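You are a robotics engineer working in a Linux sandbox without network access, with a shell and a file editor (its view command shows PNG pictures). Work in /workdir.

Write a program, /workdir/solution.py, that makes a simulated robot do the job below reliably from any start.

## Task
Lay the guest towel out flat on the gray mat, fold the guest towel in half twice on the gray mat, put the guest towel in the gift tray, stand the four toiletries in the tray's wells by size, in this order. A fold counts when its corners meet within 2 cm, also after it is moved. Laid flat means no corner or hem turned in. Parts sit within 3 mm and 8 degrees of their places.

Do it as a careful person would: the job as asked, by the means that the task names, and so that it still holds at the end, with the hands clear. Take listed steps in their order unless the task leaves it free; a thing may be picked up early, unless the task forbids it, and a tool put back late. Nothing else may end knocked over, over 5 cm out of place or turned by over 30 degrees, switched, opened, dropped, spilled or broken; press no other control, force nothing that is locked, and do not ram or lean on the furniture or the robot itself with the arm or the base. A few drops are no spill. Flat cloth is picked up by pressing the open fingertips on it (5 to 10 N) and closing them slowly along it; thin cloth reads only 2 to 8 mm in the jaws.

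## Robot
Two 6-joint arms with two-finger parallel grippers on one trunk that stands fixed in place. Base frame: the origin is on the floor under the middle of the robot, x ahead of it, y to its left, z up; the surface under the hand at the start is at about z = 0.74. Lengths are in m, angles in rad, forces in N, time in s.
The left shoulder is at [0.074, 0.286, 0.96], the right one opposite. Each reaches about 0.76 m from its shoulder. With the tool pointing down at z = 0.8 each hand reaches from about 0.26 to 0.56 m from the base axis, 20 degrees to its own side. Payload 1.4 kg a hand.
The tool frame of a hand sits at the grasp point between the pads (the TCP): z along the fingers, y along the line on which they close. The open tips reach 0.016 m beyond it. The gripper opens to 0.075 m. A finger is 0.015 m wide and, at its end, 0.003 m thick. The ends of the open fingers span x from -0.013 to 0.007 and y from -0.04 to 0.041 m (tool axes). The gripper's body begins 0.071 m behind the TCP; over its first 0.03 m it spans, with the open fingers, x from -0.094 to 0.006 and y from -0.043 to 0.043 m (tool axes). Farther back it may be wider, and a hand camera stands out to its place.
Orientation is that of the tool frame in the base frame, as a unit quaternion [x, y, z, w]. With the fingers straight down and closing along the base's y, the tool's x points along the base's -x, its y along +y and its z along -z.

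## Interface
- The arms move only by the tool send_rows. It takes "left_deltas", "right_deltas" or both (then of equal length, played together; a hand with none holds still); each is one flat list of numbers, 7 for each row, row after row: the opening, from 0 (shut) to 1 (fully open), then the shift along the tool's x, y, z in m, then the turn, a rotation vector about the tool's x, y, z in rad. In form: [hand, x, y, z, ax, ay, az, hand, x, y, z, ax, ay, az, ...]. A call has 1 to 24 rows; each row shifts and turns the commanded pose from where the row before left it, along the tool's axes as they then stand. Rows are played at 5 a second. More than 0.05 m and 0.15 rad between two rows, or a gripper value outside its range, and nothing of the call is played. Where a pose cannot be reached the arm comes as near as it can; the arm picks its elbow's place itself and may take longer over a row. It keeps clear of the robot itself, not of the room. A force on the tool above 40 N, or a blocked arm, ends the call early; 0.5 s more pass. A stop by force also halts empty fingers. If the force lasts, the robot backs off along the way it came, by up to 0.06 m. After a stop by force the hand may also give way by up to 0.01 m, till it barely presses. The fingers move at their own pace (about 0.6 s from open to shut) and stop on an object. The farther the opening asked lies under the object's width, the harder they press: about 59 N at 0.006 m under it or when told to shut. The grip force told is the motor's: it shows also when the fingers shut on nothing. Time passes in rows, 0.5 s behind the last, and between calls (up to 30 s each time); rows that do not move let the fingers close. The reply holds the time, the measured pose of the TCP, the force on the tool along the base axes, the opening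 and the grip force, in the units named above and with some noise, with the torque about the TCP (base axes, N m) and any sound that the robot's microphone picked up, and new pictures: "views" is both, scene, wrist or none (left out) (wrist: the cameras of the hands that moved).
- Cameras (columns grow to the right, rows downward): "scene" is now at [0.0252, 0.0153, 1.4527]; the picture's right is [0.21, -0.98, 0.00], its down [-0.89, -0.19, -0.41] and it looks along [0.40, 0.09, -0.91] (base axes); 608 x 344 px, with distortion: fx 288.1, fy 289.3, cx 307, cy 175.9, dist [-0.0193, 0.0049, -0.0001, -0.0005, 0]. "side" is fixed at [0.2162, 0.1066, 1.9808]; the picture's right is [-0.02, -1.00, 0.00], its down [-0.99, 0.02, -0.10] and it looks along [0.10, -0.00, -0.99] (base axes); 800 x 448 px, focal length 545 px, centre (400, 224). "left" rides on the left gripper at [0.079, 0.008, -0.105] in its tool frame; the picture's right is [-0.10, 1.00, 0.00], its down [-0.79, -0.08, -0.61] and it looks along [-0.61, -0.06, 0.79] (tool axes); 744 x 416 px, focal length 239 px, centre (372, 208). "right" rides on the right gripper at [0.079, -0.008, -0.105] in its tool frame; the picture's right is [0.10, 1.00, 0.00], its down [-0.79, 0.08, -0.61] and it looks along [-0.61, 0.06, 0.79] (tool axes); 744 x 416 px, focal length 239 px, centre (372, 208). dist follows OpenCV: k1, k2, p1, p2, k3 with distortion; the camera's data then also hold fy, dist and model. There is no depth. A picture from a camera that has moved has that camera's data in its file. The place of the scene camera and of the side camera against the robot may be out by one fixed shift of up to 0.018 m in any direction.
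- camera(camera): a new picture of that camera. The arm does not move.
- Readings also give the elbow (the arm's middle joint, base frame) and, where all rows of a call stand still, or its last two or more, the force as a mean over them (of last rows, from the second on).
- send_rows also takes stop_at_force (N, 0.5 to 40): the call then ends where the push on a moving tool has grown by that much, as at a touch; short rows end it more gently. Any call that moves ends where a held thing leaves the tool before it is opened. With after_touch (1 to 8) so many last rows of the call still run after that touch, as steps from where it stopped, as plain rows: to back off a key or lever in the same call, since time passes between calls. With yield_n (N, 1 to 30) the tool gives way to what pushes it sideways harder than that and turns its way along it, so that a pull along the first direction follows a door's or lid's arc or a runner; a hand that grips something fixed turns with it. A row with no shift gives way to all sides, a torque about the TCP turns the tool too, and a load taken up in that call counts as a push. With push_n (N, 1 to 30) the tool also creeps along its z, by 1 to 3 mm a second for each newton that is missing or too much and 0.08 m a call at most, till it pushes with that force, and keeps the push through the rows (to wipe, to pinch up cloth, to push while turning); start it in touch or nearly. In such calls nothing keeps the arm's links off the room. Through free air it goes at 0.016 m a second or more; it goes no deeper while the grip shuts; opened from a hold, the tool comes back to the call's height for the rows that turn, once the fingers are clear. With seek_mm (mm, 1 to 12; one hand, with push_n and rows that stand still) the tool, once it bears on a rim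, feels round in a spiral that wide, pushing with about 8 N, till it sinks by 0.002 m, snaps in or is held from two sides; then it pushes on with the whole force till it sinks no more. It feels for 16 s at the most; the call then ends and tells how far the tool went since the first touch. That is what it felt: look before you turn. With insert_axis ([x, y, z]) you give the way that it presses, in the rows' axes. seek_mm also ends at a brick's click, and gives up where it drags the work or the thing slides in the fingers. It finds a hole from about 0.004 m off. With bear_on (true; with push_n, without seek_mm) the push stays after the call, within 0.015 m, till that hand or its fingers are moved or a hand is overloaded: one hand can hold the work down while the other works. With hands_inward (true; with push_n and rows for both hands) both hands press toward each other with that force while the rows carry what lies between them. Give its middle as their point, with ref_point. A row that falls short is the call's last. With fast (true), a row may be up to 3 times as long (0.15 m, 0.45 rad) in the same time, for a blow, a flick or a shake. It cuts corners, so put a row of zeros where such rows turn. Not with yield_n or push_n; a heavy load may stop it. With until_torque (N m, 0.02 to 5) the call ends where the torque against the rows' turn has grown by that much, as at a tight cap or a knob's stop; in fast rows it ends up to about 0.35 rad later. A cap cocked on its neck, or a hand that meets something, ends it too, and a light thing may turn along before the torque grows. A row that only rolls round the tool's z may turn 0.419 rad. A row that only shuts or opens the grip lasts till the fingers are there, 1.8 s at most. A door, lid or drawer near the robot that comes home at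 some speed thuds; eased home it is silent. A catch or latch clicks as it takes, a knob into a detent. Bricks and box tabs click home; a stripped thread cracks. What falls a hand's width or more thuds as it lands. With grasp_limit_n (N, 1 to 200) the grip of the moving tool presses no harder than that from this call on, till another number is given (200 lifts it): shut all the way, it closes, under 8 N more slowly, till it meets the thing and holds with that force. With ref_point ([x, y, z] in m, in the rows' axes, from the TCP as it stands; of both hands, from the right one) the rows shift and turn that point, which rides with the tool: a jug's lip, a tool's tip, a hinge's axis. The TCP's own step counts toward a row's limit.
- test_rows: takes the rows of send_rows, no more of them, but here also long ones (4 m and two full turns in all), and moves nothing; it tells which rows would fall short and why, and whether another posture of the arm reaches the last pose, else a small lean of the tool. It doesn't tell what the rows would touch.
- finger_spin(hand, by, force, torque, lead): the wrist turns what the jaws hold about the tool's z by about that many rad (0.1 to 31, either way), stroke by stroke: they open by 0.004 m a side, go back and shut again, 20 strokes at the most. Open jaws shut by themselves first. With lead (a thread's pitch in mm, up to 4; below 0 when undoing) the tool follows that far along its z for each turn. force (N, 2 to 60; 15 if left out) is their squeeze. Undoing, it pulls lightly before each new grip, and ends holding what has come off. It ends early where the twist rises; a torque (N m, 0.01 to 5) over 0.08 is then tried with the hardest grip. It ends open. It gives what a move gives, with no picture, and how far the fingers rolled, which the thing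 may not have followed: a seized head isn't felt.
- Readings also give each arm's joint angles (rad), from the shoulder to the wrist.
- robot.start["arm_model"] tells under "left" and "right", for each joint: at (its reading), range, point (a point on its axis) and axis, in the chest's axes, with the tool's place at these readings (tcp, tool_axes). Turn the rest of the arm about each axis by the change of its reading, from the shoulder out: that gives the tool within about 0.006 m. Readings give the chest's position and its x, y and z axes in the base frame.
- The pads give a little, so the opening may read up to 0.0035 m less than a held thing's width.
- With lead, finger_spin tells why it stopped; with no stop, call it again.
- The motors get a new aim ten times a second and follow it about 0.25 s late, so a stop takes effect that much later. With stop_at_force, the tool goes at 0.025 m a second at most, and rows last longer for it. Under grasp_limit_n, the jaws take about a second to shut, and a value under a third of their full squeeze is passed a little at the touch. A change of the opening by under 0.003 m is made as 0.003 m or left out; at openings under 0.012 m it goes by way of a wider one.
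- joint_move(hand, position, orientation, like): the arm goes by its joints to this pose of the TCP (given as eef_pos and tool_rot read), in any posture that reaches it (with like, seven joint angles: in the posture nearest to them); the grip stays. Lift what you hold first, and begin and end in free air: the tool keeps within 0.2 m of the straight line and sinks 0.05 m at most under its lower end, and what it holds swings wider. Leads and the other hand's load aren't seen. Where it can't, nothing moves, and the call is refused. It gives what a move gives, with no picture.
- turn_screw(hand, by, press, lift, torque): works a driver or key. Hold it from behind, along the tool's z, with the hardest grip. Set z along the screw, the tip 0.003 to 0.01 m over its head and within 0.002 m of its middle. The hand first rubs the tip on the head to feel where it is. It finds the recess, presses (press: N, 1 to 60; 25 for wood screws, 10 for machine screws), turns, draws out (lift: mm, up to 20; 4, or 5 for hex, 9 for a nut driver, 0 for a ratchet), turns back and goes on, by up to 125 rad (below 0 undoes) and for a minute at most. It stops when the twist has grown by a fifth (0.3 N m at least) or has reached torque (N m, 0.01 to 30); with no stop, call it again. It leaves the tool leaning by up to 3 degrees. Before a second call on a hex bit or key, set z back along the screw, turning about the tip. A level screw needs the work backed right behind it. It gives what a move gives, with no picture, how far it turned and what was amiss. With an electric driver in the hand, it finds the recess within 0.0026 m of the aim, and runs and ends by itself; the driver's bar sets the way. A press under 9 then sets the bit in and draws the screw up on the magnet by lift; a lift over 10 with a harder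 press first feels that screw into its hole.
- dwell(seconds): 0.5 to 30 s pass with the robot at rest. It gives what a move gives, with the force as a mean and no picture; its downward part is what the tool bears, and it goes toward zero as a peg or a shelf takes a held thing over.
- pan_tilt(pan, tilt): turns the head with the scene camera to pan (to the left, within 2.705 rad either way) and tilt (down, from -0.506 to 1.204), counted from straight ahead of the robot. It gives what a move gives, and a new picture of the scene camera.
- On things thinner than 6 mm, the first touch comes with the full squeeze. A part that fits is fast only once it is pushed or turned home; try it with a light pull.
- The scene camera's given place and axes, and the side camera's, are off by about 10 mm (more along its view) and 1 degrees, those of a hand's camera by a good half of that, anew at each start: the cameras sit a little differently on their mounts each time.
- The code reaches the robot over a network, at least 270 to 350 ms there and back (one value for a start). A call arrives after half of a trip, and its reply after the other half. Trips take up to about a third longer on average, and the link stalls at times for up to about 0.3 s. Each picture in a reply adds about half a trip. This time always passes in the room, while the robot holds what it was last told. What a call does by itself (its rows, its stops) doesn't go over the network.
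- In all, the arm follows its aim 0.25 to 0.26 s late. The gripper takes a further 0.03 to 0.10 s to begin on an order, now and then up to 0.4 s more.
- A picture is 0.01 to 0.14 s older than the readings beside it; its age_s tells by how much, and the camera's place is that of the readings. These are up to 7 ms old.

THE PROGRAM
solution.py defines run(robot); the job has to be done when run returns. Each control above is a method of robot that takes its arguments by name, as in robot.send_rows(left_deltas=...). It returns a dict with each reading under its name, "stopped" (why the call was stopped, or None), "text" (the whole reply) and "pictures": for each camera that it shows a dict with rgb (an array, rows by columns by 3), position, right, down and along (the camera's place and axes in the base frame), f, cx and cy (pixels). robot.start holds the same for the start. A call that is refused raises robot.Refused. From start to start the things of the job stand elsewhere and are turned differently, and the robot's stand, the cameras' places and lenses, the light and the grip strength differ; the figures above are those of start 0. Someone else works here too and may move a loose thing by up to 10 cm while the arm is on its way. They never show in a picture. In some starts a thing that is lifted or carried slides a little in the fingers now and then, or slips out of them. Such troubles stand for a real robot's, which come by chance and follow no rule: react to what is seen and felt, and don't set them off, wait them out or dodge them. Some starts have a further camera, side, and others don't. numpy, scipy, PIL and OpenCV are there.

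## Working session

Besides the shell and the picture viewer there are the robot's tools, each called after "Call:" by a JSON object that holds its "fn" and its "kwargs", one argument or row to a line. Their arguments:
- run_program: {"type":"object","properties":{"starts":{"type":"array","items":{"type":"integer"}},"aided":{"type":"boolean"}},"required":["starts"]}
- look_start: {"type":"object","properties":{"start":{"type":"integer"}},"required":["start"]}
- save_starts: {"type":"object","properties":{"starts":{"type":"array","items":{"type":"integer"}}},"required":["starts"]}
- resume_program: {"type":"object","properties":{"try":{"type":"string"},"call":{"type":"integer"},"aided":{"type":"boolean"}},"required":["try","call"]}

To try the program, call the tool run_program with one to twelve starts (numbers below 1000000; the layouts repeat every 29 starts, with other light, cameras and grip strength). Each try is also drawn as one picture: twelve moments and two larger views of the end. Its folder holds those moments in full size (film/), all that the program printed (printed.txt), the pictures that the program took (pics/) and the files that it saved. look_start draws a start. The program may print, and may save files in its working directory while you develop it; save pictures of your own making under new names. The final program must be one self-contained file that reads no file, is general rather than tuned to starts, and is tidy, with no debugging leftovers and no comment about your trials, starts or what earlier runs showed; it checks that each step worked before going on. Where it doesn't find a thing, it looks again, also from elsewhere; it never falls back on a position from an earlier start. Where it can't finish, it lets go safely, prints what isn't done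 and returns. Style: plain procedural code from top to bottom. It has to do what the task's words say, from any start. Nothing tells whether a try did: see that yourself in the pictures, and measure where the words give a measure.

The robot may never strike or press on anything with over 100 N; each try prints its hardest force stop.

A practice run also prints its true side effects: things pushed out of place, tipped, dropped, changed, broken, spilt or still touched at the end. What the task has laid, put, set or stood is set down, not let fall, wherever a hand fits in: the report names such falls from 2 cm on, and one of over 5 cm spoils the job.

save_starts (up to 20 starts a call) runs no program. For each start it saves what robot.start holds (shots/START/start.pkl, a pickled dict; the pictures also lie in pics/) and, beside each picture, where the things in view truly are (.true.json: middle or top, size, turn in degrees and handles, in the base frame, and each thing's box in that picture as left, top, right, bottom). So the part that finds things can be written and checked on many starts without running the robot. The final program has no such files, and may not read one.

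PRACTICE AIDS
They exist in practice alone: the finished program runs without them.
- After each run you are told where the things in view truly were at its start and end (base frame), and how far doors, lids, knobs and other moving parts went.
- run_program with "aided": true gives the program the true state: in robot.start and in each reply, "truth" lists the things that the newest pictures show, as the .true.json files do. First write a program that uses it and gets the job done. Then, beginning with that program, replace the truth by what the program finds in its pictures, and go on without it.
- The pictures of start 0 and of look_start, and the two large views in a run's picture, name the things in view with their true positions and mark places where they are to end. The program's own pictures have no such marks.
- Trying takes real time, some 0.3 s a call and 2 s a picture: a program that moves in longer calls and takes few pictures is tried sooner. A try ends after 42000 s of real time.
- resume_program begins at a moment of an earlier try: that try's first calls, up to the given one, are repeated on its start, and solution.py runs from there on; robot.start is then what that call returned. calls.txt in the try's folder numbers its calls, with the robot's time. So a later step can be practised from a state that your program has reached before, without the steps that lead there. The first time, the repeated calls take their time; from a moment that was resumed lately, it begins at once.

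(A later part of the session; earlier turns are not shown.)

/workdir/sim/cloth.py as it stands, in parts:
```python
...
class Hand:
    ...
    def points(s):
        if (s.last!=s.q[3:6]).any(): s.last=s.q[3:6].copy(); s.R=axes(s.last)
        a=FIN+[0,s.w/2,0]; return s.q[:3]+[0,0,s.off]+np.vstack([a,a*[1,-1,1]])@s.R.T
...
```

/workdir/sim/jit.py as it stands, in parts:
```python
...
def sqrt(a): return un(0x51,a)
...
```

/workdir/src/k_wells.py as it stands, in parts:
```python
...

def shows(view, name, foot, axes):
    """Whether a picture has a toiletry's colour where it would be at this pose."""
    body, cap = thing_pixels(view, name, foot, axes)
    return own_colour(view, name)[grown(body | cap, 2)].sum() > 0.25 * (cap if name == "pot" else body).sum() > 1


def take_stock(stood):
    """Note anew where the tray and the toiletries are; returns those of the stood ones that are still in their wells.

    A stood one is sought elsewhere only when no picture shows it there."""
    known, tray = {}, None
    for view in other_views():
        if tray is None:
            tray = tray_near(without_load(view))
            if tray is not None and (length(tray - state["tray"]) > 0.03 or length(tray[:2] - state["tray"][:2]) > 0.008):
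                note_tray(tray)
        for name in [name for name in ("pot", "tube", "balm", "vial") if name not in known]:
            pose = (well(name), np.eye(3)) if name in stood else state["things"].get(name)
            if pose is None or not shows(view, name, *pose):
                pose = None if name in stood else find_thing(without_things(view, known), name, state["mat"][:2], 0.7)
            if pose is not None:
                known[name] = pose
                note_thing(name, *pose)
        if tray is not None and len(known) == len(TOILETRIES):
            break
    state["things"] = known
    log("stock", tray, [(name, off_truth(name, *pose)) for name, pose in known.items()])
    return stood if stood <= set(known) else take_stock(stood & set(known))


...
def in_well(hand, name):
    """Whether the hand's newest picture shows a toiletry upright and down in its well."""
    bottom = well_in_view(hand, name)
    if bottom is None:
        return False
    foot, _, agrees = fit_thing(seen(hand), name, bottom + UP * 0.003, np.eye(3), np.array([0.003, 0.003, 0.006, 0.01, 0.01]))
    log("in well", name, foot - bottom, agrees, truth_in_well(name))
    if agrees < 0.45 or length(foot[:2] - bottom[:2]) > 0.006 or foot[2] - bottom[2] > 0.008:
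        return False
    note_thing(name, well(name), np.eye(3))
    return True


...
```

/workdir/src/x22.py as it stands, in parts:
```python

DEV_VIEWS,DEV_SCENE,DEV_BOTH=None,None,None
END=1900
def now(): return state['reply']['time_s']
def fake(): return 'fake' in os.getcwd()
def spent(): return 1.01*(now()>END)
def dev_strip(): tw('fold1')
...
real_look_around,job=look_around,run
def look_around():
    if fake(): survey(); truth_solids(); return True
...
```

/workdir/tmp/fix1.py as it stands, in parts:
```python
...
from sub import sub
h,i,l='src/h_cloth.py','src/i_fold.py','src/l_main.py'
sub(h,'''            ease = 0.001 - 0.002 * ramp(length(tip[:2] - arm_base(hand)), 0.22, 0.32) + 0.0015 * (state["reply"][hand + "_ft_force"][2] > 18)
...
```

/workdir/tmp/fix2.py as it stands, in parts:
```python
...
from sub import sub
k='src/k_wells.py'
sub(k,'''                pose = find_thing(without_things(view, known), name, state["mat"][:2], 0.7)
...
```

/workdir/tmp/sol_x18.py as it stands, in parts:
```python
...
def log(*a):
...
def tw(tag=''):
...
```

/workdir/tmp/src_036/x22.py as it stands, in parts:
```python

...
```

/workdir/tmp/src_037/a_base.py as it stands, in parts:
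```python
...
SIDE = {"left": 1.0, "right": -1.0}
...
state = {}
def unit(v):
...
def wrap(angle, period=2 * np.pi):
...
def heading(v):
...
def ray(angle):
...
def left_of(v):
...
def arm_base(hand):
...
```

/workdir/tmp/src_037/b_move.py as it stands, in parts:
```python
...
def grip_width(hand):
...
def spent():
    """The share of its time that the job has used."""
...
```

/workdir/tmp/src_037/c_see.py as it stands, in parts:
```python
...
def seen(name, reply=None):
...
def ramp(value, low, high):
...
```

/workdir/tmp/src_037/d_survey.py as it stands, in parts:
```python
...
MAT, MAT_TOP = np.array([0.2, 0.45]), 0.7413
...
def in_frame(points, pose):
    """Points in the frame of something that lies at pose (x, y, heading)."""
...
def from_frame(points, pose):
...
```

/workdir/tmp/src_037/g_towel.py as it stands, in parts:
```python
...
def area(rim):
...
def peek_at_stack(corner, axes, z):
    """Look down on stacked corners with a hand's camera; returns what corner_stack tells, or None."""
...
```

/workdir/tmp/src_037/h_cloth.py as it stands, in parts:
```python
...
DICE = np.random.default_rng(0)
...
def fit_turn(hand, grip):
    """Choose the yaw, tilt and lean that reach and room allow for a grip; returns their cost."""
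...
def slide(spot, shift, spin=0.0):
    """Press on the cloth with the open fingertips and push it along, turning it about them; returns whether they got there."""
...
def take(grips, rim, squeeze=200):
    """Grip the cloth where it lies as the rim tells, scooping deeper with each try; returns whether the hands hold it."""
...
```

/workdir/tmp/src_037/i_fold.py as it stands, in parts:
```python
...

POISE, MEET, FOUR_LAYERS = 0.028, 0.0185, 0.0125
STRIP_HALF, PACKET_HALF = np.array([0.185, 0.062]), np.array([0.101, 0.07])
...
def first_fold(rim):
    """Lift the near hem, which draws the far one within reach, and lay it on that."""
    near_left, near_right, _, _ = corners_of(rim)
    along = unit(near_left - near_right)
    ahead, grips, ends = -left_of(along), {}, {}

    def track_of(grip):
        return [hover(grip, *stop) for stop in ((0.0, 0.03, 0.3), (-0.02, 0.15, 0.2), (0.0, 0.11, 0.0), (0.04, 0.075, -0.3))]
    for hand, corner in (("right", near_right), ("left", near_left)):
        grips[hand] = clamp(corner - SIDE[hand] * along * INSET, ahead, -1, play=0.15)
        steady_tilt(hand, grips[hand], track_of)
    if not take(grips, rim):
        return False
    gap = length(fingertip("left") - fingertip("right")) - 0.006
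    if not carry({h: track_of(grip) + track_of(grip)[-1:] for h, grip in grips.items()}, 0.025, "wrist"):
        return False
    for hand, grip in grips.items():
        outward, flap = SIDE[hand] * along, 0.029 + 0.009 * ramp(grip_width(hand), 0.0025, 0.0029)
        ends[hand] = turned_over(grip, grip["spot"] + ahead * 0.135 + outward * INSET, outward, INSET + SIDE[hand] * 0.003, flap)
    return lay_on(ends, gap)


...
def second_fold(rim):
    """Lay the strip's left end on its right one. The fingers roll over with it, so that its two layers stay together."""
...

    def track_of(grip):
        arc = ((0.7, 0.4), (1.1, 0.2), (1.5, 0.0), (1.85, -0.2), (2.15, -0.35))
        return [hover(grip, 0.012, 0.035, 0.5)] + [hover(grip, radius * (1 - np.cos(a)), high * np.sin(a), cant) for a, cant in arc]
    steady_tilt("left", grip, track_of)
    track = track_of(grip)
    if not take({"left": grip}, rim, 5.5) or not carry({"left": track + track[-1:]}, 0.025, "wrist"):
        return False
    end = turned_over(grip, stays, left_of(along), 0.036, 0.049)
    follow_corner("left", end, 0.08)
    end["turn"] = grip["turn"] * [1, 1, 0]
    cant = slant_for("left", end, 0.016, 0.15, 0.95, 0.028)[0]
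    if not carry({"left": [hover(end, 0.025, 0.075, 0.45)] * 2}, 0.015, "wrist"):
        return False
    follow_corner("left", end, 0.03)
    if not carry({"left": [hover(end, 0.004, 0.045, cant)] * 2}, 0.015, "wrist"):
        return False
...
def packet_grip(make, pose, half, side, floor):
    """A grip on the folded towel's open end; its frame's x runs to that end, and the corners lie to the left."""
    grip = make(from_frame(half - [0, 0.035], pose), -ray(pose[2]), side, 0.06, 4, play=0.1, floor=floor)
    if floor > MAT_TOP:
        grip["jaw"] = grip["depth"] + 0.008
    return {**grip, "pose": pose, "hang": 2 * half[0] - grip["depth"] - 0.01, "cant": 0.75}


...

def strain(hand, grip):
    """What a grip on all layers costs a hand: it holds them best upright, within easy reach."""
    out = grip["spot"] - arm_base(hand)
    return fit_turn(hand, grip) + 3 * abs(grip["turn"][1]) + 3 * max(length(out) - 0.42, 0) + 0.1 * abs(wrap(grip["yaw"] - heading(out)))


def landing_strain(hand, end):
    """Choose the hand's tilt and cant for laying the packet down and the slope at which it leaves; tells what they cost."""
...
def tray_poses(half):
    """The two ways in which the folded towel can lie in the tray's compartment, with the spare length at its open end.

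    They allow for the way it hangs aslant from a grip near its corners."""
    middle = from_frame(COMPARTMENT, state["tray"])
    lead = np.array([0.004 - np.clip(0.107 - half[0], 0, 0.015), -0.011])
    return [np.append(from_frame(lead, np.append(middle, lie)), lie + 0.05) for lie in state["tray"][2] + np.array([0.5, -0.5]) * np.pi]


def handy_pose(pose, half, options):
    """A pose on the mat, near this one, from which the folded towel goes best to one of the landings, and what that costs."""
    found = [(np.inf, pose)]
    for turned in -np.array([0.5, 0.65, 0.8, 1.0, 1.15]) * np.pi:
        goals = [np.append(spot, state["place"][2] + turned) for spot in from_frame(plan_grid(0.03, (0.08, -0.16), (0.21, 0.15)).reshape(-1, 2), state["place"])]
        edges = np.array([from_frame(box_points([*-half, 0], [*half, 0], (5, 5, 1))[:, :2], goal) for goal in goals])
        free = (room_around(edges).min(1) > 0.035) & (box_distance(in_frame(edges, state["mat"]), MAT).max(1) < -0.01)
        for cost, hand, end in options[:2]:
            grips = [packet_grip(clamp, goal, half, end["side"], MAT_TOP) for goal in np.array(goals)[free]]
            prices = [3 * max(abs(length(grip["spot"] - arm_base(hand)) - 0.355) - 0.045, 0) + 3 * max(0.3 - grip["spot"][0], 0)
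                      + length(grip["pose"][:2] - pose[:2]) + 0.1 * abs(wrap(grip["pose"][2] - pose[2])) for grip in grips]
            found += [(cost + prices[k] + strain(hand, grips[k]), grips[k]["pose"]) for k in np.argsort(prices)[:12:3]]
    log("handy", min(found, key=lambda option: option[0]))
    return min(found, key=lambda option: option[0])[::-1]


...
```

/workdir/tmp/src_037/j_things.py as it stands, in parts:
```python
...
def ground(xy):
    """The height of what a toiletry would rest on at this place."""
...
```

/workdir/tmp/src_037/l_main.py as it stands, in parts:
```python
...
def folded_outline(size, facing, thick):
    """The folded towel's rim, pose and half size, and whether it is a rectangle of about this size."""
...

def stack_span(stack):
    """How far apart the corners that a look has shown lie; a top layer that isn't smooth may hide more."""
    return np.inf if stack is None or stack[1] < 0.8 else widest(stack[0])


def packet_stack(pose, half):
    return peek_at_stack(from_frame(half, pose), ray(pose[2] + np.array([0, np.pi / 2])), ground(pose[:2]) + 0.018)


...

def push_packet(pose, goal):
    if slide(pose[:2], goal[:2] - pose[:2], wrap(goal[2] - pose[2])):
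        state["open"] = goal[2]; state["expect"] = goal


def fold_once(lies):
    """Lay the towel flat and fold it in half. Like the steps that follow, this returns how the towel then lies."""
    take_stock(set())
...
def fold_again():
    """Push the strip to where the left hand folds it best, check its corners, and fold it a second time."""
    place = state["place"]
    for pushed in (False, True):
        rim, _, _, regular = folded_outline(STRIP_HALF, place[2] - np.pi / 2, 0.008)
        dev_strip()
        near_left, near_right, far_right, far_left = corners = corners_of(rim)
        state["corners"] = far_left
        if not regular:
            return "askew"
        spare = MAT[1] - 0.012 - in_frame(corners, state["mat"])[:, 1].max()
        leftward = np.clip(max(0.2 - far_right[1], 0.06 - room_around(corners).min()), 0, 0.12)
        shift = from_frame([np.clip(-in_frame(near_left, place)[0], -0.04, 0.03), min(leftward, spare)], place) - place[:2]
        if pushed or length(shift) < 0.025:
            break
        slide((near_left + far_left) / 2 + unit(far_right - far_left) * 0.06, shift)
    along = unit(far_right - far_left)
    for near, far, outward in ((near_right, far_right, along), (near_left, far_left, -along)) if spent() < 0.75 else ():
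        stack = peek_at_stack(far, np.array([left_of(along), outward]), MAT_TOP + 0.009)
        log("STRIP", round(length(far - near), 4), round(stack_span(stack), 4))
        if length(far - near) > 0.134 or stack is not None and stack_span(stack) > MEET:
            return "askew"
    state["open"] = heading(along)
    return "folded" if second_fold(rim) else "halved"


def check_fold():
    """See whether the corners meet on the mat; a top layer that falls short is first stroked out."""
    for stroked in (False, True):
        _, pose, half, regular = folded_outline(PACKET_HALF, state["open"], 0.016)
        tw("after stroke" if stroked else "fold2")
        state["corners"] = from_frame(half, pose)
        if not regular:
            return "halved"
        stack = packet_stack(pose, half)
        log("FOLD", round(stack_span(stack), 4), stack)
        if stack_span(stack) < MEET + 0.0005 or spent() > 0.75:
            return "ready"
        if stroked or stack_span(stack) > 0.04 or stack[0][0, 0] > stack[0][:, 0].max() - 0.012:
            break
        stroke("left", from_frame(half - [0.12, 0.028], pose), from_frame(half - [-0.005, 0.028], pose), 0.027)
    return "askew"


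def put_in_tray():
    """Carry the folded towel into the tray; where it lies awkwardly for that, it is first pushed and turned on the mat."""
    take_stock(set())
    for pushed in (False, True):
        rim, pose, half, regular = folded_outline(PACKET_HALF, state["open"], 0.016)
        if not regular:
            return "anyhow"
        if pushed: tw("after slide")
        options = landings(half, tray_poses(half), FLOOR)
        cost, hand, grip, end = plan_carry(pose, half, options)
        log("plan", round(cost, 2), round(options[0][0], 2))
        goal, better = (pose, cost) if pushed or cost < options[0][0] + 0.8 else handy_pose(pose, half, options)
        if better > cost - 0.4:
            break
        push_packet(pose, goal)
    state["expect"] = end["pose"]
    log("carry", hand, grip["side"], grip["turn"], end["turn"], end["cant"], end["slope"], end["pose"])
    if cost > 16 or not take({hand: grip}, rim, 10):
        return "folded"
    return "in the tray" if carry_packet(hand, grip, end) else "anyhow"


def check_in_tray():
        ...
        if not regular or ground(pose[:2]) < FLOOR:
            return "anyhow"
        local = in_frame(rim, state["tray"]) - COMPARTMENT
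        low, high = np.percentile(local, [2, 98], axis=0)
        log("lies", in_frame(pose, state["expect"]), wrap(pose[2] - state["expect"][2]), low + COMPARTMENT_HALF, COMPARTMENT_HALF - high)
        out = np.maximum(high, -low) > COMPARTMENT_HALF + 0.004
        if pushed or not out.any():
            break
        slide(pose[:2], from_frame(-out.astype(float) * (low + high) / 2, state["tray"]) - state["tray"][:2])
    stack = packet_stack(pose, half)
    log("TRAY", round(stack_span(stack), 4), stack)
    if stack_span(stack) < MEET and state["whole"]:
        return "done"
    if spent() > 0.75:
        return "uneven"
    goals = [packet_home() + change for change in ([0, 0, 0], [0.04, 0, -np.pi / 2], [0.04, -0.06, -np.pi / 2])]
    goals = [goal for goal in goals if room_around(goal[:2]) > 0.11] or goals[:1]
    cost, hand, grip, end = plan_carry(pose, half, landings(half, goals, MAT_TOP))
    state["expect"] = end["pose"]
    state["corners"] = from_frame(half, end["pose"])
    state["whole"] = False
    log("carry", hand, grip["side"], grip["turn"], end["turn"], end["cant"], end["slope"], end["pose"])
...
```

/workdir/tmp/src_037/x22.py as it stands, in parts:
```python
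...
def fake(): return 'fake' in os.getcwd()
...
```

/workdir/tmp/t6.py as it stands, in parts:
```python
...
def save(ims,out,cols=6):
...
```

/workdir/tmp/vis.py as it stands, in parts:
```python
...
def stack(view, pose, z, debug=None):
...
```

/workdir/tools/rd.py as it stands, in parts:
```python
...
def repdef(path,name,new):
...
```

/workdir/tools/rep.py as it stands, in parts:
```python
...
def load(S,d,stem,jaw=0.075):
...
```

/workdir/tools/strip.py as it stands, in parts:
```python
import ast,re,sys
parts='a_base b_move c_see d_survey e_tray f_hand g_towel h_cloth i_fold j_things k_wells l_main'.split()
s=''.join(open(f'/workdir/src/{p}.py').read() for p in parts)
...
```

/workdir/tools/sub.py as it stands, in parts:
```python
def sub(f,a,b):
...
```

```bash
cd /workdir; cat > src/i_meet.py <<'EOF'


# ---------------------------------------------------------------- judging whether the corners meet

# A look from above shows only the corners that stick out. So many guesses at all four are kept: each step shifts them as
# cloth does, and each look thins them out. They are told along and across the folded towel, from the lowest layer up.
# A step's table holds, for the three upper layers, the usual shift and its spread in mm, and how far the layers move alike.
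GUESSES, MEET = 30000, 0.02
FIRST_FOLD = [[-6.0, -2.0], [-11.7, 2.0], [0.0, 0.0]], [[4.4, 6.5], [4.2, 6.0], [0.0, 0.0]], 0.0
SECOND_FOLD = [[1.3, 0.9], [10.3, -5.5], [-11.3, -5.0]], [[1.2, 1.8], [5.2, 8.3], [3.3, 6.9]], [0.6, 0.8]
TURNING = [[1.1, -1.5], [1.1, -1.8], [1.1, -2.8]], 2.0, 0.4
CARRYING = [[7.9, 3.0], [5.6, 4.5], [9.5, 10.7]], [[2.8, 4.1], [2.3, 3.8], [4.1, 5.0]], [0.5, 0.8]
JOSTLING = 0.0, 1.8, 0.4


def widest(points):
    return length(points[..., None, :] - points[..., None, :, :]).max((-1, -2))


def after(guesses, *steps):
    """Guesses at the corners, and whether these have met all along, when some more steps have been made."""
    layers, met = guesses
    for usual, spread, alike in steps:
        luck = 0.82 * DICE.standard_t(6, (GUESSES, 4, 2))
        shifts = usual + spread * (luck[:, :1] * np.sqrt(alike) + luck[:, 1:] * np.sqrt(1 - np.array(alike)))
        layers = layers + np.insert(shifts, 0, 0.0, 1) / 1000
        met = met & (widest(layers) < MEET)
    return layers, met


def note_step(step_made):
    state["guesses"] = after(state["guesses"], step_made)


def thin_out(misfit):
    """Keep the guesses the likelier the better they fit."""
    odds = (1 + misfit ** 2 / 4) ** -3
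    kept = DICE.choice(GUESSES, GUESSES, p=odds / odds.sum())
    state["guesses"] = [part[kept] for part in state["guesses"]]


def note_look(stack, which):
    """Thin the guesses out by a look at some of the layers, the top one last: what it shows is a corner, and no other sticks out."""
    layers = state["guesses"][0][:, which]
    shown = stack[1:] - stack[0] - [0.0011, -0.0005]
    apart = (layers - layers[:, -1:] + DICE.normal(0, 0.0015, (GUESSES, 1, 2)))[:, :, None] - shown
    thin_out(np.hypot(length(apart).min(1).max(1) / 0.0025, np.maximum(apart.max(-1).min(-1).max(1), 0) / 0.002))


def chance(*steps):
    """How likely it is that the corners meet, also after these steps."""
    return after(state["guesses"], *steps)[1].mean()
EOF
cat > tmp/pf.py <<'EOF'
import re,glob,sys,numpy as np,time
np.set_printoptions(precision=1,suppress=True,linewidth=200)
length=lambda v:np.linalg.norm(v,axis=-1); DICE=np.random.default_rng(0); state={}
exec(open('/workdir/src/i_meet.py').read())
if sys.argv[1]<'037':
    FIRST_FOLD=([[-5.8,-1],[-11.7,-2],[0,0]],*FIRST_FOLD[1:]); SECOND_FOLD=([[1.3,.9],[10.3,-1.5],[-11.3,-1]],*SECOND_FOLD[1:])
res=[]
for d in sorted(sum((glob.glob(f'runs/{r}_start*') for r in sys.argv[1:]),[])):
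    S=None
    for l in open(d+'/log.txt'):
        if l.startswith('  #'): continue
        if '] FLAT' in l: S=None
        m=re.match(r'\[(\d+)\] ([\w ]+?) TOWEL (\[\[.*?\]\])',l)
        if m:
            c=np.array(eval(m[3]))[:,:2]; z=np.array(eval(m[3]))[:,2]
            if m[2]=='fold1' and S is None:
                y=np.argsort(c[:,1]); R=y[:2][np.argsort(z[y[:2]])]; Lf=y[2:][np.argsort(z[y[2:]])]; o=[R[0],R[1],Lf[1],Lf[0]]
                S=dict(o=o,n=0,worst=max(length(c[o[0]]-c[o[1]]),length(c[o[2]]-c[o[3]])),mark=None)
                layers,_=after((np.zeros((GUESSES,4,2)),True),FIRST_FOLD); state['guesses']=layers,length(layers).max(1)<MEET
            elif S and m[2]=='fold2' and 'f2' not in S: S['f2']=1; note_step(SECOND_FOLD); S['worst']=max(S['worst'],widest(c))
            elif S and m[2] in('after stroke','after nudge'): note_step(JOSTLING); S['worst']=max(S['worst'],widest(c))
            elif S and m[2]=='after slide': note_step(TURNING); S['worst']=max(S['worst'],widest(c))
            elif S and m[2]=='after tray': note_step(CARRYING); S['worst']=max(S['worst'],widest(c)); S['tray']=1
            if S: S['c']=c[S['o']]
        m=re.match(r'\[(\d+)\] stack \((\[\[.*?\]\]), (\S+)\) (\[\[.*?\]\])',l)
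        if m and S:
            base=np.array(eval(m[2])); ax=np.array(eval(m[4])); st=base@ax.T; sm=float(m[3]); t0=time.time()
            if 'f2' not in S:
                note_look(st[:,::-1],[0,1] if S['n']==0 else [3,2]); 
                if S['n']==0: S['mark']=base[0]
                S['n']+=1; tag='R' if S['n']==1 else 'L'; p=chance(); nxt=chance(SECOND_FOLD,CARRYING)
            else:
                if S['mark'] is not None:
                    lay=state['guesses'][0]; thin_out(length((lay[:,3]-lay[:,1]+[-.0081,.0023]-(base[0]-S['mark'])@ax.T)/[.003,.0025])); S['mark']=None
                note_look(st,[0,1,2,3]); tag='tray' if 'tray' in S else 'mat'; p=chance(); nxt=chance(CARRYING) if tag=='mat' else p
            lay=state['guesses'][0]*100; tr=(S['c']-S['c'][0])@ax.T*100
            zs=(tr[1:]-lay[:,1:].mean(0))/lay[:,1:].std(0) if tag in('mat','tray') else np.zeros((3,2))
            res.append((tag,p,nxt,S['worst']*100,widest(st)*100,sm,*zs.ravel(),*(tr[1:]-lay[:,1:].mean(0)).ravel()))
            if tag in('mat','tray') and widest(st)<.022 and sm>=.8: print(d[-4:],m[1],f'{tag:4s} seen {widest(st)*100:.1f} P {p:.2f} next {nxt:.2f} est {np.median(widest(lay)):.2f} true {widest(S["c"])*100:.2f} worst {S["worst"]*100:.2f}',*zs,len(np.unique(lay[:,1,0])), '<<<' if S['worst']>.02 else '')
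for tag in('mat','tray'):
    A=np.array([r[1:] for r in res if r[0]==tag and r[4]<2.2 and r[5]>=.8]); np.set_printoptions(precision=2)
    print(tag,len(A),'z mean',A[:,5:11].mean(0),'z sd',A[:,5:11].std(0),'err sd',A[:,11:].std(0))
print(time.time()-t0)
EOF
python tmp/pf.py 036
```

```text
4524 536 mat  seen 0.7 P 0.98 next 0.90 est 1.21 true 0.95 worst 0.95 [-1.1  1.5] [0.3 1. ] [0.  1.6] 4922 
4524 605 tray seen 0.4 P 0.89 next 0.89 est 1.35 true 1.28 worst 1.28 [-0.4  0.9] [1.  0.8] [0.4 0.1] 10729 
4554 709 mat  seen 1.7 P 0.97 next 0.84 est 1.60 true 1.56 worst 1.87 [-1.6 -0.8] [ 0.  -0.1] [-0.2 -1.5] 6387 
4554 778 tray seen 0.6 P 0.88 next 0.88 est 1.33 true 1.51 worst 1.87 [ 1.9 -1.3] [ 2.1 -0.9] [ 2.3 -1.7] 8677 
4585 438 mat  seen 1.5 P 0.91 next 0.80 est 1.61 true 1.72 worst 1.72 [ 0.2 -0.2] [0.4 0. ] [-0.8 -0.4] 3064 
4585 509 tray seen 1.0 P 0.79 next 0.79 est 1.50 true 1.50 worst 1.72 [0.8 0.2] [1.1 0.7] [0.9 0.3] 11087 
4615 485 mat  seen 1.4 P 0.91 next 0.44 est 1.53 true 1.60 worst 1.60 [-0.  -0.2] [0.5 0.4] [0. 0.] 3570 
4615 781 mat  seen 1.7 P 0.91 next 0.47 est 1.65 true 1.34 worst 1.34 [-2.2  1.1] [-0.5 -0.5] [ 0.4 -0.6] 5457 
4615 1158 mat  seen 0.8 P 0.98 next 0.61 est 1.32 true 1.49 worst 1.49 [-0.7 -1. ] [ 0.6 -1.3] [ 0.1 -0.6] 4241 
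4615 1536 mat  seen 1.6 P 0.74 next 0.69 est 1.71 true 2.22 worst 2.22 [-2.1 -0.6] [ 0.5 -0.7] [-0.3 -0.2] 2713 <<<
4650 296 mat  seen 2.1 P 0.49 next 0.03 est 2.03 true 2.02 worst 2.02 [-1.4 -1.5] [-2.6 -0.4] [-1.6 -0.7] 1282 <<<
4650 319 mat  seen 1.9 P 0.39 next 0.01 est 2.03 true 2.20 worst 2.20 [-1.3 -1.2] [-2.4  0.3] [0.8 0.1] 10342 <<<
4650 366 mat  seen 0.3 P 0.48 next 0.04 est 1.84 true 2.21 worst 2.20 [ 0.6 -2.1] [-0.5  0.4] [ 1.5 -0.6] 9056 <<<
4650 395 mat  seen 1.0 P 0.59 next 0.06 est 1.73 true 3.11 worst 2.20 [ 2.6 -5.1] [-0.5 -0.6] [-0.5 -1.7] 4650 <<<
4650 1470 mat  seen 1.6 P 0.92 next 0.55 est 1.52 true 1.61 worst 1.61 [-0.3  0.6] [-0.3  0.1] [-0.9  0.8] 5529 
4682 891 mat  seen 1.9 P 0.91 next 0.84 est 1.65 true 1.63 worst 1.63 [ 0.6 -0.8] [-0.  -0.6] [-0.2 -0.8] 4849 
4682 944 tray seen 0.6 P 0.92 next 0.92 est 1.15 true 1.08 worst 1.63 [-0.2 -0.6] [ 0.3 -1.1] [-0.5 -1.1] 10451 
4713 962 mat  seen 2.0 P 0.92 next 0.69 est 1.61 true 1.70 worst 1.70 [-0.3 -0.2] [-2.3 -0.5] [-2.   0.4] 4743 
4713 984 mat  seen 1.5 P 0.98 next 0.81 est 1.43 true 0.76 worst 1.70 [ 0.3 -0.5] [ 0.3 -0.9] [ 1.8 -0.8] 10370 
4713 1748 mat  seen 0.7 P 0.94 next 0.75 est 1.25 true 1.25 worst 1.49 [-0.  -0.1] [0.8 0.4] [0.5 0.8] 4532 
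4713 1816 tray seen 0.3 P 0.72 next 0.72 est 1.62 true 1.77 worst 1.77 [0.1 0.6] [0.6 0.8] [-0.8  1.1] 7786 
4743 236 mat  seen 1.4 P 0.99 next 0.72 est 1.29 true 1.36 worst 1.36 [ 0.6 -0.6] [ 1.5 -0.8] [ 1.4 -1. ] 4654 
4776 316 mat  seen 2.2 P 0.46 next 0.27 est 2.03 true 2.28 worst 2.28 [-0.8 -0.6] [ 0.8 -0.8] [ 0.2 -0.3] 3814 <<<
4809 255 mat  seen 1.2 P 1.00 next 0.87 est 1.16 true 1.30 worst 1.60 [-1.1 -1.1] [-2.4 -0.9] [-1.  -0.1] 6650 
4809 309 tray seen 1.1 P 0.92 next 0.92 est 1.38 true 1.39 worst 1.60 [-1.1 -1.6] [-2.4 -1.6] [-1.9 -1.2] 13079 
4839 587 mat  seen 1.0 P 0.99 next 0.88 est 1.19 true 1.04 worst 1.10 [-0.1 -0.1] [0.5 0.9] [0.4 0.9] 5912 
4839 659 tray seen 0.5 P 0.92 next 0.92 est 1.26 true 1.20 worst 1.20 [ 1.  -0.9] [1.3 0.2] [ 0.6 -0.5] 11733 
4871 497 mat  seen 2.1 P 0.73 next 0.63 est 1.76 true 2.12 worst 2.12 [ 0.  -0.6] [ 1.3 -0.7] [ 0.6 -0.5] 5542 <<<
4871 516 mat  seen 2.1 P 0.56 next 0.48 est 1.89 true 2.05 worst 2.12 [ 0.2 -0.5] [ 1.  -0.4] [ 1.2 -0.3] 12567 <<<
4871 1098 mat  seen 1.1 P 0.98 next 0.70 est 1.26 true 1.40 worst 1.88 [-2.4 -0.9] [-0.8 -0.9] [-0.6 -0.2] 5301 
4871 1418 mat  seen 1.5 P 0.97 next 0.73 est 1.40 true 1.39 worst 1.39 [0.3 1. ] [-0.5 -0.5] [-0.6  0.5] 5525 
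4871 1877 mat  seen 1.9 P 0.91 next 0.87 est 1.66 true 1.86 worst 1.86 [-1.6 -0.9] [ 0.4 -0.7] [-0.4 -1. ] 4765 
4871 1895 mat  seen 1.7 P 0.88 next 0.84 est 1.69 true 1.61 worst 1.86 [-1.8 -0.7] [ 0.2 -0.7] [ 0.7 -0.6] 13872 
mat 26 z mean [-0.51 -0.61 -0.13 -0.32  0.01 -0.27] z sd [1.1  1.18 1.13 0.58 0.91 0.74] err sd [0.27 0.43 0.54 0.4  0.26 0.29]
tray 7 z mean [ 0.29 -0.39  0.57 -0.14  0.13 -0.43] z sd [0.92 0.9  1.32 0.95 1.25 0.89] err sd [0.36 0.49 0.66 0.7  0.55 0.54]
0.1125485897064209
```

```bash
cd /workdir; cat > tmp/pf_mc.py <<'EOF'
import sys,numpy as np
length=lambda v:np.linalg.norm(v,axis=-1); DICE=np.random.default_rng(int(sys.argv[1])); state={}
exec(open('/workdir/src/i_meet.py').read().replace('30000','4000'))
rng=np.random.default_rng(100+int(sys.argv[1]))
def obs(P):
    V=[i for i in range(len(P)) if not any((P[j]>P[i]-.002).all() for j in range(len(P)) if j>i) and not any((P[j]>P[i]+.002).all() for j in range(len(P)))]
    V=V or [len(P)-1]
    return np.vstack([P[-1]+rng.normal(0,.0015,2),P[V]+[.0011,-.0005]+rng.normal(0,.0015,(len(V),2))])
def start():
    layers,_=after((np.zeros((GUESSES,4,2)),True),FIRST_FOLD); return layers,length(layers).max(1)<MEET
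g1=start(); g2=after(g1,SECOND_FOLD); g3=after(g2,CARRYING); out=[]
print('prior',g1[1].mean(),g2[1].mean(),g3[1].mean())
for k in range(1500):
    state['guesses']=start()
    a=obs(g1[0][k,[0,1]]); b=obs(g1[0][k,[3,2]]); note_look(a,[0,1]); note_look(b,[3,2]); p1=chance(SECOND_FOLD,CARRYING)
    note_step(SECOND_FOLD); lay=state['guesses'][0]; P=g2[0][k]
    thin_out(length((lay[:,3]-lay[:,1]-(P[3]-P[1])+rng.standard_t(5,2)*[.0028,.0022])/[.003,.0025]))
    c=obs(P); note_look(c,[0,1,2,3]); p2=chance(CARRYING); note_step(CARRYING); d=obs(g3[0][k]); note_look(d,[0,1,2,3])
    out.append([p1,p2,chance(),g3[1][k],widest(g3[0][k])<.02,max(widest(a),widest(b)),widest(c),widest(d)])
np.save(f'tmp/pf{sys.argv[1]}.npy',out)
EOF
time (python tmp/pf_mc.py 0 & python tmp/pf_mc.py 1; wait)
python - <<'EOF'
import numpy as np
A=np.vstack([np.load(f'/workdir/tmp/pf{k}.npy') for k in (0,1)])
def ev(t1,t2,t3,s=.0195):
    a1=(A[:,0]>t1)&(A[:,5]<s); a2=a1&(A[:,1]>t2)&(A[:,6]<s); a3=a2&(A[:,2]>t3)&(A[:,7]<s)
    print(t1,t2,t3,s,f'acc {a1.mean():.2f} {a2.mean():.2f} {a3.mean():.2f} fail {1-A[a3,3].mean():.3f} endfail {1-A[a3,4].mean():.3f} time {(330+a1*80+a2*130).mean()/a3.mean():.0f}')
ev(0,0,0,.0185)
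for t in ((0,0,.7),(.2,.5,.7),(.2,.5,.8),(.3,.6,.8),(.2,.6,.85),(.3,.65,.85),(.3,.7,.85),(.4,.7,.85),(.3,.7,.88),(.3,.75,.88),(.3,.7,.9),(.3,.75,.9),(.3,.8,.9),(.4,.8,.9),(.3,.8,.92),(.3,.8,.94)): ev(*t)
print(np.percentile(A[:,0],[10,25,50,75,90]),np.percentile(A[:,1],[10,25,50,75,90]))
EOF
```

```text
prior 0.91975 0.69075 0.597
prior 0.9135 0.67825 0.57025
0 0 0 0.0185 acc 0.77 0.45 0.39 fail 0.134 endfail 0.113 time 1167
0 0 0.7 0.0195 acc 0.83 0.56 0.43 fail 0.101 endfail 0.074 time 1086
0.2 0.5 0.7 0.0195 acc 0.83 0.52 0.43 fail 0.101 endfail 0.074 time 1076
0.2 0.5 0.8 0.0195 acc 0.83 0.52 0.38 fail 0.086 endfail 0.063 time 1221
0.3 0.6 0.8 0.0195 acc 0.82 0.50 0.38 fail 0.086 endfail 0.063 time 1212
0.2 0.6 0.85 0.0195 acc 0.83 0.50 0.32 fail 0.068 endfail 0.050 time 1422
0.3 0.65 0.85 0.0195 acc 0.82 0.48 0.32 fail 0.068 endfail 0.050 time 1415
0.3 0.7 0.85 0.0195 acc 0.82 0.46 0.32 fail 0.066 endfail 0.050 time 1411
0.4 0.7 0.85 0.0195 acc 0.80 0.46 0.32 fail 0.064 endfail 0.048 time 1411
0.3 0.7 0.88 0.0195 acc 0.82 0.46 0.28 fail 0.057 endfail 0.046 time 1649
0.3 0.75 0.88 0.0195 acc 0.82 0.42 0.27 fail 0.057 endfail 0.046 time 1641
0.3 0.7 0.9 0.0195 acc 0.82 0.46 0.23 fail 0.048 endfail 0.038 time 1944
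0.3 0.75 0.9 0.0195 acc 0.82 0.42 0.23 fail 0.049 endfail 0.039 time 1930
0.3 0.8 0.9 0.0195 acc 0.82 0.36 0.23 fail 0.049 endfail 0.039 time 1926
0.4 0.8 0.9 0.0195 acc 0.80 0.36 0.23 fail 0.048 endfail 0.038 time 1924
0.3 0.8 0.92 0.0195 acc 0.82 0.36 0.18 fail 0.049 endfail 0.043 time 2395
0.3 0.8 0.94 0.0195 acc 0.82 0.36 0.12 fail 0.027 endfail 0.022 time 3642
[0.416    0.559375 0.647875 0.71075  0.747775] [0.163975 0.481    0.75175  0.87225  0.92025 ]
real	0m58.913s
user	1m39.853s
sys	0m15.271s
```

```bash
cd /workdir; python - <<'EOF'
import sys; sys.path.insert(0,'tools')
from sub import sub; from rd import repdef
K='src/k_wells.py'; I='src/i_fold.py'; M='src/l_main.py'; H='src/h_cloth.py'; G='src/g_towel.py'
# 1
sub(K,'''def shows(view, name, foot, axes):
    """Whether a picture has a toiletry's colour where it would be at this pose."""''','''def shows(view, name, foot, axes, share=0.25):
    """Whether a picture has such a share of a toiletry's colour where it would be at this pose."""''')
sub(K,'.sum() > 0.25 * (cap if','.sum() > share * (cap if')
sub(K,'if pose is None or not shows(view, name, *pose):','if pose is None or not shows(view, name, *pose, 0.08 if name in stood else 0.25):')
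sub(K,'''    if agrees < 0.45 or length(foot[:2] - bottom[:2]) > 0.006 or foot[2] - bottom[2] > 0.008:''','''    least = 0.3 if shows(seen(hand), name, foot, np.eye(3)) else 0.45
    if agrees < least or length(foot[:2] - bottom[:2]) > 0.006 or foot[2] - bottom[2] > 0.008:''')
# 2
sub(I,'0.029 + 0.009 * ramp(grip_width(hand), 0.0025, 0.0029)','0.0275 - SIDE[hand] * 0.0025 + 0.009 * ramp(grip_width(hand), 0.0025, 0.0029)')
sub(I,'left_of(along), 0.036, 0.049)','left_of(along), 0.04, 0.049)')
sub(I,'POISE, MEET, FOUR_LAYERS = 0.028, 0.0185, 0.0125','POISE, FOUR_LAYERS = 0.028, 0.0125')
# 3
sub(I,'-ray(pose[2]), side, 0.06, 4, play=0.1, floor=floor)','-ray(pose[2]), side, 0.06 if make is clamp else 0.047, 4, play=0.1, floor=floor)')
sub(I,'"hang": 2 * half[0] - grip["depth"] - 0.01,','"hang": 2 * half[0] - 0.07,')
sub(I,'lie + 0.05)','lie + 0.17)')
# 4
sub(I,'[0.5, 0.65, 0.8, 1.0, 1.15]','[0.5, 0.65, 0.8, 1.0, 1.15, 1.35, 1.5]')
repdef(I,'strain','''
def strain(hand, grip):
    """What a grip on all layers costs a hand: it holds them best upright, within easy reach, and closing across its arm."""
    out = grip["spot"] - arm_base(hand)
    askew = abs(wrap(grip["yaw"] - heading(out)))
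    return fit_turn(hand, grip) + 3 * abs(grip["turn"][1]) + 3 * max(length(out) - 0.42, 0) + 0.1 * askew + 1.2 * max(askew - 0.6, 0)
''')
# 5
repdef(H,'stroke',''); repdef(G,'widest','')
# 6
repdef(M,'stack_span','''
def lie_together(stack):
    """Whether the corners that a look has shown lie together; a top layer that isn't smooth may hide more."""
    return stack is not None and stack[1] > 0.8 and widest(stack[0]) < MEET - 0.001
''')
repdef(M,'packet_stack','''
def corners_meet(pose, half, margin, *steps):
    """Look at the folded towel's corners; returns whether they surely meet, also after some steps. Less will do as time runs out."""
    stack = peek_at_stack(from_frame(half, pose), ray(pose[2] + np.array([0, np.pi / 2])), ground(pose[:2]) + 0.018)
    covered = state.pop("covered", None)
    if not lie_together(stack):
        return False
    if covered is not None:
        note_overlap(in_frame(from_frame(half + stack[0][0], pose), np.append(covered, pose[2])))
    note_look(stack[0], [0, 1, 2, 3])
    log("CHANCE", round(chance(), 3), round(chance(*steps), 3), round(widest(stack[0]), 4), (state["guesses"][0].mean(0)[1:] * 100).round(1).tolist())
    return chance(*steps) + margin > 0.885 - 0.4 * spent() ** 2
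''')
repdef(M,'push_packet','''
def push_packet(pose, goal):
    """Push the folded towel to a pose; it lags a little behind the turning fingers."""
    if slide(pose[:2], goal[:2] - pose[:2], 1.05 * (wrap(goal[2] - pose[2] + 0.6) - 0.6)):
        state["open"] = goal[2]; state["expect"] = goal
    note_step(TURNING)
''')
sub(M,'''    along = unit(far_right - far_left)
    for near, far, outward in ((near_right, far_right, along), (near_left, far_left, -along)) if spent() < 0.75 else ():
        stack = peek_at_stack(far, np.array([left_of(along), outward]), MAT_TOP + 0.009)
        log("STRIP", round(length(far - near), 4), round(stack_span(stack), 4))
        if length(far - near) > 0.134 or stack is not None and stack_span(stack) > MEET:
            return "askew"
    state["open"] = heading(along)
    return "folded" if second_fold(rim) else "halved"
''','''    along = unit(far_right - far_left)
    state.update(open=heading(along), guesses=first_guesses(), covered=None)
    for near, far, outward, layers in ((near_right, far_right, along, [0, 1]), (near_left, far_left, -along, [3, 2])):
        axes = np.array([left_of(along), outward])
        stack = peek_at_stack(far, axes, MAT_TOP + 0.009)
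        log("STRIP", round(length(far - near), 4), stack and round(widest(stack[0]), 4))
        if spent() < 0.75 and (length(far - near) > 0.134 or stack is not None and not lie_together(stack)):
            return "askew"
        if stack is not None:
            note_look(stack[0][:, ::-1], layers)
        if stack is not None and far is far_right:
            state["covered"] = far + stack[0][0] @ axes
    note_step(SECOND_FOLD)
    return "folded" if second_fold(rim) else "halved"
''')
repdef(M,'check_fold','''
def check_fold():
    """See whether the corners meet on the mat so well that they are likely to stay together on the way to the tray."""
    _, pose, half, regular = folded_outline(PACKET_HALF, state["open"], 0.016)
    tw("fold2")
    state["corners"] = from_frame(half, pose)
    if not regular:
        return "halved"
    return "ready" if corners_meet(pose, half, 0.17, CARRYING) or spent() > 0.75 else "askew"
''')
sub(M,'''    if cost > 16 or not take({hand: grip}, rim, 10):
        return "folded"
''','''    if cost > 16 or not take({hand: grip}, rim, 10):
        note_step(JOSTLING)
        return "folded"
    note_step(CARRYING)
''')
sub(M,'''state["tray"]) - state["tray"][:2])
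    stack = packet_stack(pose, half)
    log("TRAY", round(stack_span(stack), 4), stack)
    if stack_span(stack) < MEET and state["whole"]:
        return "done"
''','''state["tray"]) - state["tray"][:2])
        note_step(JOSTLING)
    log("TRAY", state["whole"], round(area(rim) / (4 * half.prod()), 3))
    if state["whole"] and area(rim) > 3.57 * half.prod() and corners_meet(pose, half, 0.0):
        return "done"
''')
E='src/i_meet.py'
sub(E,'''def note_step(step_made):
    state["guesses"] = after(state["guesses"], step_made)
''','''def first_guesses():
    """The guesses for a towel that is folded once: at either end, the upper corner against the lower one."""
    layers, _ = after((np.zeros((GUESSES, 4, 2)), True), FIRST_FOLD)
    return layers, length(layers).max(1) < MEET


def note_step(made):
    state["guesses"] = after(state["guesses"], made)
''')
sub(E,'''def chance(*steps):''','''def note_overlap(offset):
    """Thin the guesses out by where the top corner is seen, from where the second one was seen before it was covered."""
    layers = state["guesses"][0]
    thin_out(length((layers[:, 3] - layers[:, 1] + [-0.0081, 0.0023] - offset) / [0.003, 0.0025]))


def chance(*steps):''')
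sub('tools/strip.py','i_fold j_things','i_fold i_meet j_things')
EOF
cat tools/build.sh; grep -n "def wrap" -A3 src/a_base.py; grep -n "def in_frame" -A4 src/a_base.py; sed -n 1,200p tools/fake.py | head -80
```

```text
#!/bin/bash
cd /workdir; cat $(for n in "$@"; do echo src/$n.py; done) > solution.py; python -m py_compile solution.py && wc -l solution.py
37:def wrap(angle, period=2 * np.pi):
38-    return (angle + period / 2) % period - period / 2
39-
40-
# offline smoke test: flat-shaded pictures, perfect arms, towel follows a script
import sys,pickle,numpy as np,os,json,importlib.util,cv2,copy,time
sys.path.insert(0,'/workdir/tools')
import viz
from scipy.spatial.transform import Rotation as Rot
class Fake:
    class Refused(Exception): pass
    def __init__(s,n,mod):
        s.start=pickle.load(open(f'/workdir/shots/{n%29}/start.pkl','rb')); s.m=mod; s.T=viz.truth(n)
        s.start['truth']=list(s.T.values()); s.r=dict(s.start); s.k=0; s.mount={}; s.releases=0; s.held=False; s.shut=False
        for h in('left','right'):
            p,R=s.pose(s.start,h); q=s.start['pictures'][h]; s.mount[h]=R.T@(np.array(q['position'])-p),R.T@np.column_stack([q['right'],q['down'],q['along']])
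        s.head=dict(s.start['pictures']['scene']); s.mat=np.array(s.T['gray mat_top']['top'][:2])
    def pose(s,r,h): return np.array(r[h+'_eef_pos']),Rot.from_quat(r[h+'_tool_rot']).as_matrix()
    def latch(s):
        e=s.m.state.get('expect'); g=s.m.ground; cur=getattr(s,'pk',None)
        if e is not None and (getattr(s,'rel',4)!=s.releases or g(e[:2])==s.m.MAT_TOP and (cur is None or g(cur[:2])==s.m.MAT_TOP)): s.pk=e; s.rel=s.releases
        return getattr(s,'pk',None)
    def towel(s):
        k=s.releases-1; m=s.m; f=lambda P:m.from_frame(np.array(P),m.state['place'])
        if k<0:
            e=pickle.load(open('/workdir/tmp/rims.pkl','rb'))[0]; o=s.mat-[0.371,0.19]; return e[4][:,:2]+o,e[2][::3]+o
        if k==0: P=f([[0.06,0.15],[0.06,-0.18],[0.3,-0.06],[0.31,0.15]]); return P[[3,0,1,2]],P
        if k==1 and s.held and s.r['left_eef_pos'][2]>0.79 and s.r['right_eef_pos'][2]>0.79 and s.r['left_grip_width']<0.01 and s.r['right_grip_width']<0.01: P=f([[0.02,0.188],[0.02,-0.188],[0.155,-0.188],[0.155,0.188]])
        elif k==1: P=f([[0,0.188],[0,-0.188],[0.258,-0.188],[0.258,0.188]])
        elif k==2: P=f([[0.02,0.188],[0.02,-0.188],[0.15,-0.188],[0.15,0.188]])
        elif s.latch() is not None: P=m.from_frame(np.array([[.098,.068],[-.098,.068],[-.098,-.068],[.098,-.068]]),s.latch())
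        else: P=f((np.array([[0.025,0.188],[0.025,0.005],[0.155,0.005],[0.155,0.188]])-[0,0.0])*[1,-1])[::-1]
        return P,P
    def render(s,name,r):
        q=dict(s.head if name=='scene' else s.start['pictures'][name])
        if name!='scene':
            p,R=s.pose(r,name); cp,cR=s.mount[name]; A=R@cR; q.update(position=p+R@cp,right=A[:,0],down=A[:,1],along=A[:,2])
        q={k:(np.array(v) if isinstance(v,list) else v) for k,v in q.items()}
        if q.get('dist') is None: q.pop('dist',None)
        im=np.zeros_like(q['rgb']); im[:]=(200,155,105)
        def poly(P,col):
            P=np.concatenate([np.linspace(a,b,20) for a,b in zip(P,np.roll(P,-1,0))]); uv=viz.proj(q,P)-0.5; uv=np.clip(uv[np.isfinite(uv).all(1)],-9000,9000)
            if len(uv)>2: cv2.fillPoly(im,[np.round(uv*16).astype(np.int32)],col,cv2.LINE_AA,4)
        poly(viz.rect(s.mat,[0.4,0.9],0,0.7413)[::30],(150,150,150))
        b=s.T['black prep board']; poly(viz.rect(b['centre'],b['size'],b['yaw'],0.75)[::30],(70,70,72))
        b=s.T['gift tray']; poly(viz.rect(b['centre'],b['size'],b['yaw'],0.774)[::30],(105,80,70))
        P=s.towel()[1]; poly(np.c_[P,np.full(len(P),0.745 if s.releases<4 else s.m.ground(P.mean(0))+0.015)],(160,135,200))
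        if name!='scene':
            for side in(1,-1):
                uv=viz.proj(q,p+s.m.finger_points(r[name+'_grip_width']+0.002,side)@R.T)-0.5; cv2.fillConvexPoly(im,cv2.convexHull(np.round(uv).astype(np.int32)),(35,35,35))
        q['rgb']=im; return q
    def done(s,r,cams):
        r['pictures']={c:s.render(c,r) for c in cams}; t=copy.deepcopy(s.start['truth'])
        for x in t:
            if x['name']=='guest towel': x['own_corners']=np.c_[s.towel()[0],np.full(4,0.743)].tolist(); x['lies_open']=1.0 if s.releases==2 else 0.4
        r['truth']=t; s.r=r; return r
    def pan_tilt(s,pan,tilt):
        a=np.array([np.cos(pan)*np.cos(tilt),np.sin(pan)*np.cos(tilt),-np.sin(tilt)]); r=np.array([np.sin(pan),-np.cos(pan),0])
        s.head.update(along=a,right=r,down=np.cross(a,r)); return s.done(dict(s.r),['scene'])
    def camera(s,camera): return s.done(dict(s.r),[camera])
    def send_rows(s,**k):
        r=dict(s.r); lim=3 if k.get('fast') else 1; s.k+=1; hs=[h for h in('left','right') if h+'_deltas' in k]; r['stopped']=None; r['text']=''
        for h in hs:
            p,R=s.pose(r,h)
            rows=np.array(k[h+'_deltas']).reshape(-1,7); assert 1<=len(rows)<=24
            bad=9;room=9
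            for row in rows:
                assert np.linalg.norm(row[1:4])<=0.05*lim+1e-9 and np.linalg.norm(row[4:])<=0.15*lim+1e-9
                p=p+R@row[1:4];R=R@Rot.from_rotvec(row[4:]).as_matrix()
                bad=min(bad,s.m.reach_margin(h,p,R)); room=min(room,s.m.clearance(p+s.m.hand_points(h,row[0]*0.075)@R.T).min())
            if bad<0 or room<-0.009: print('  call',s.k,h,'margin',round(float(bad),3),'room',round(float(room),3),p.round(3),s.m.joint_angles(h,p,R)[0].round(1))
            if 'push_n' in k: A=R@np.array(k.get('insert_axis',[0,0,1.])); p=p+A*(s.m.ground(p[:2])+0.0032-p[2]-0.016*R[2,2])/A[2]; s.held=True; r[h+'_ft_force']=[0,0,10]
            r[h+'_eef_pos']=p.tolist();r[h+'_tool_rot']=Rot.from_matrix(R).as_quat().tolist();r[h+'_grip_width']=max(0.005,row[0]*0.075)
        if s.held and 'push_n' not in k and row[0]>0.1 and all(r[h+'_grip_width']>0.01 for h in('left','right')) and s.shut: s.held=False; s.releases+=1
        s.shut=any(r[h+'_grip_width']<0.01 for h in('left','right'))
        r['time_s']+=len(rows)*0.2+0.9
        return s.done(r,{'wrist':hs,'scene':['scene'],'both':hs+['scene']}.get(k.get('views'),[]))
for n in map(int,sys.argv[1:]):
    d=f'/workdir/tmp/fake_start{n}'; os.system(f'rm -rf {d}; mkdir -p {d}/pics'); os.chdir(d); t0=time.time()
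    sp=importlib.util.spec_from_file_location('sol','/workdir/solution.py');m=importlib.util.module_from_spec(sp);sp.loader.exec_module(m)
    f=Fake(n,m); m.run(f); print(n,'ok sim',round(f.r['time_s']),'calls',f.k,'real',round(time.time()-t0)); sys.stdout.flush(); os.system('grep -E "${PAT:-MISS}" log.txt | grep -v TOWEL | grep -v "^  #" | head -20')
```

```bash
cd /workdir; cat >> src/x22.py <<'EOF'
if fake():
    real_meet=corners_meet
    def corners_meet(*a): real_meet(*a); return True
EOF
tools/build.sh a_base b_move c_see d_survey e_tray f_hand g_towel h_cloth i_fold i_meet j_things k_wells l_main dev x22; python tools/undef.py; PAT='STATE|ERROR|plan|call|CHANCE|slide|handy|TRAY' python tools/fake.py 3161 3165 2>&1 | cut -c1-220
```

```text
2831 solution.py
undefined {'trouble'} unused {'next_job', '__getattr__', '__init__', 'startno', 'restore', 'note', 'rec'}
Not done: the pot isn't in its well, the tube isn't in its well, the vial isn't in its well, the balm isn't in its well
3161 ok sim 249 calls 96 real 7
[122] STATE halved
[126] slide left 0.29 [0.3409 0.3758] [-0.0194  0.12  ] 0.0 [0.4532 0.     0.    ] [0.4532 0.     0.    ]
[181] STATE folded
[188] CHANCE 0.925 0.678 0.0038 [[-0.1, 0.0], [-0.3, -0.2], [-0.3, 0.1]]
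[188] STATE ready
[192] plan 0.68 0.63
[224] STATE in the tray
[228] slide right 0.42 [ 0.4114 -0.0622] [ 0.     -0.0118] 0.0 [0.5833 0.     0.    ] [0.5833 0.     0.    ]
[243] TRAY True 0.968
[246] CHANCE 0.542 0.542 0.0034 [[0.8, 0.4], [-0.0, 0.2], [1.0, 1.3]]
[246] STATE done
  call 79 left margin -1.072 room 0.014 [0.395 0.269 0.761] [ 0.2  0.6  2.1  0.5  1.6 -1.6]
Not done: the pot isn't in its well, the tube isn't in its well, the vial isn't in its well, the balm isn't in its well
3165 ok sim 266 calls 103 real 8
[122] STATE halved
[126] slide left 0.33 [0.3404 0.4645] [-0.0196  0.0503] 0.0 [0.6099 0.     0.    ] [0.6099 0.     0.    ]
[180] STATE folded
[186] CHANCE 0.962 0.679 0.0038 [[-0.2, 0.2], [0.3, 0.2], [-0.1, -0.0]]
[186] STATE ready
[189] plan 12.59 0.18
[189] handy (np.float64(1.2619063350376443), array([ 0.395 ,  0.2704, -4.7134]))
[189] slide left 0.29 [0.3461 0.2415] [0.0489 0.029 ] -3.299752796917841 [1.505 0.    0.   ] [-1.7948  0.      0.    ]
[210] plan 0.87 0.18
[242] STATE in the tray
[245] slide right 0.45 [ 0.4    -0.0098] [-0.0109 -0.0004] 0.0 [0.7144 0.     0.    ] [0.7144 0.     0.    ]
[259] TRAY True 0.969
[263] CHANCE 0.549 0.549 0.0038 [[0.9, 0.5], [1.0, 0.7], [1.4, 1.0]]
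[263] STATE done
```

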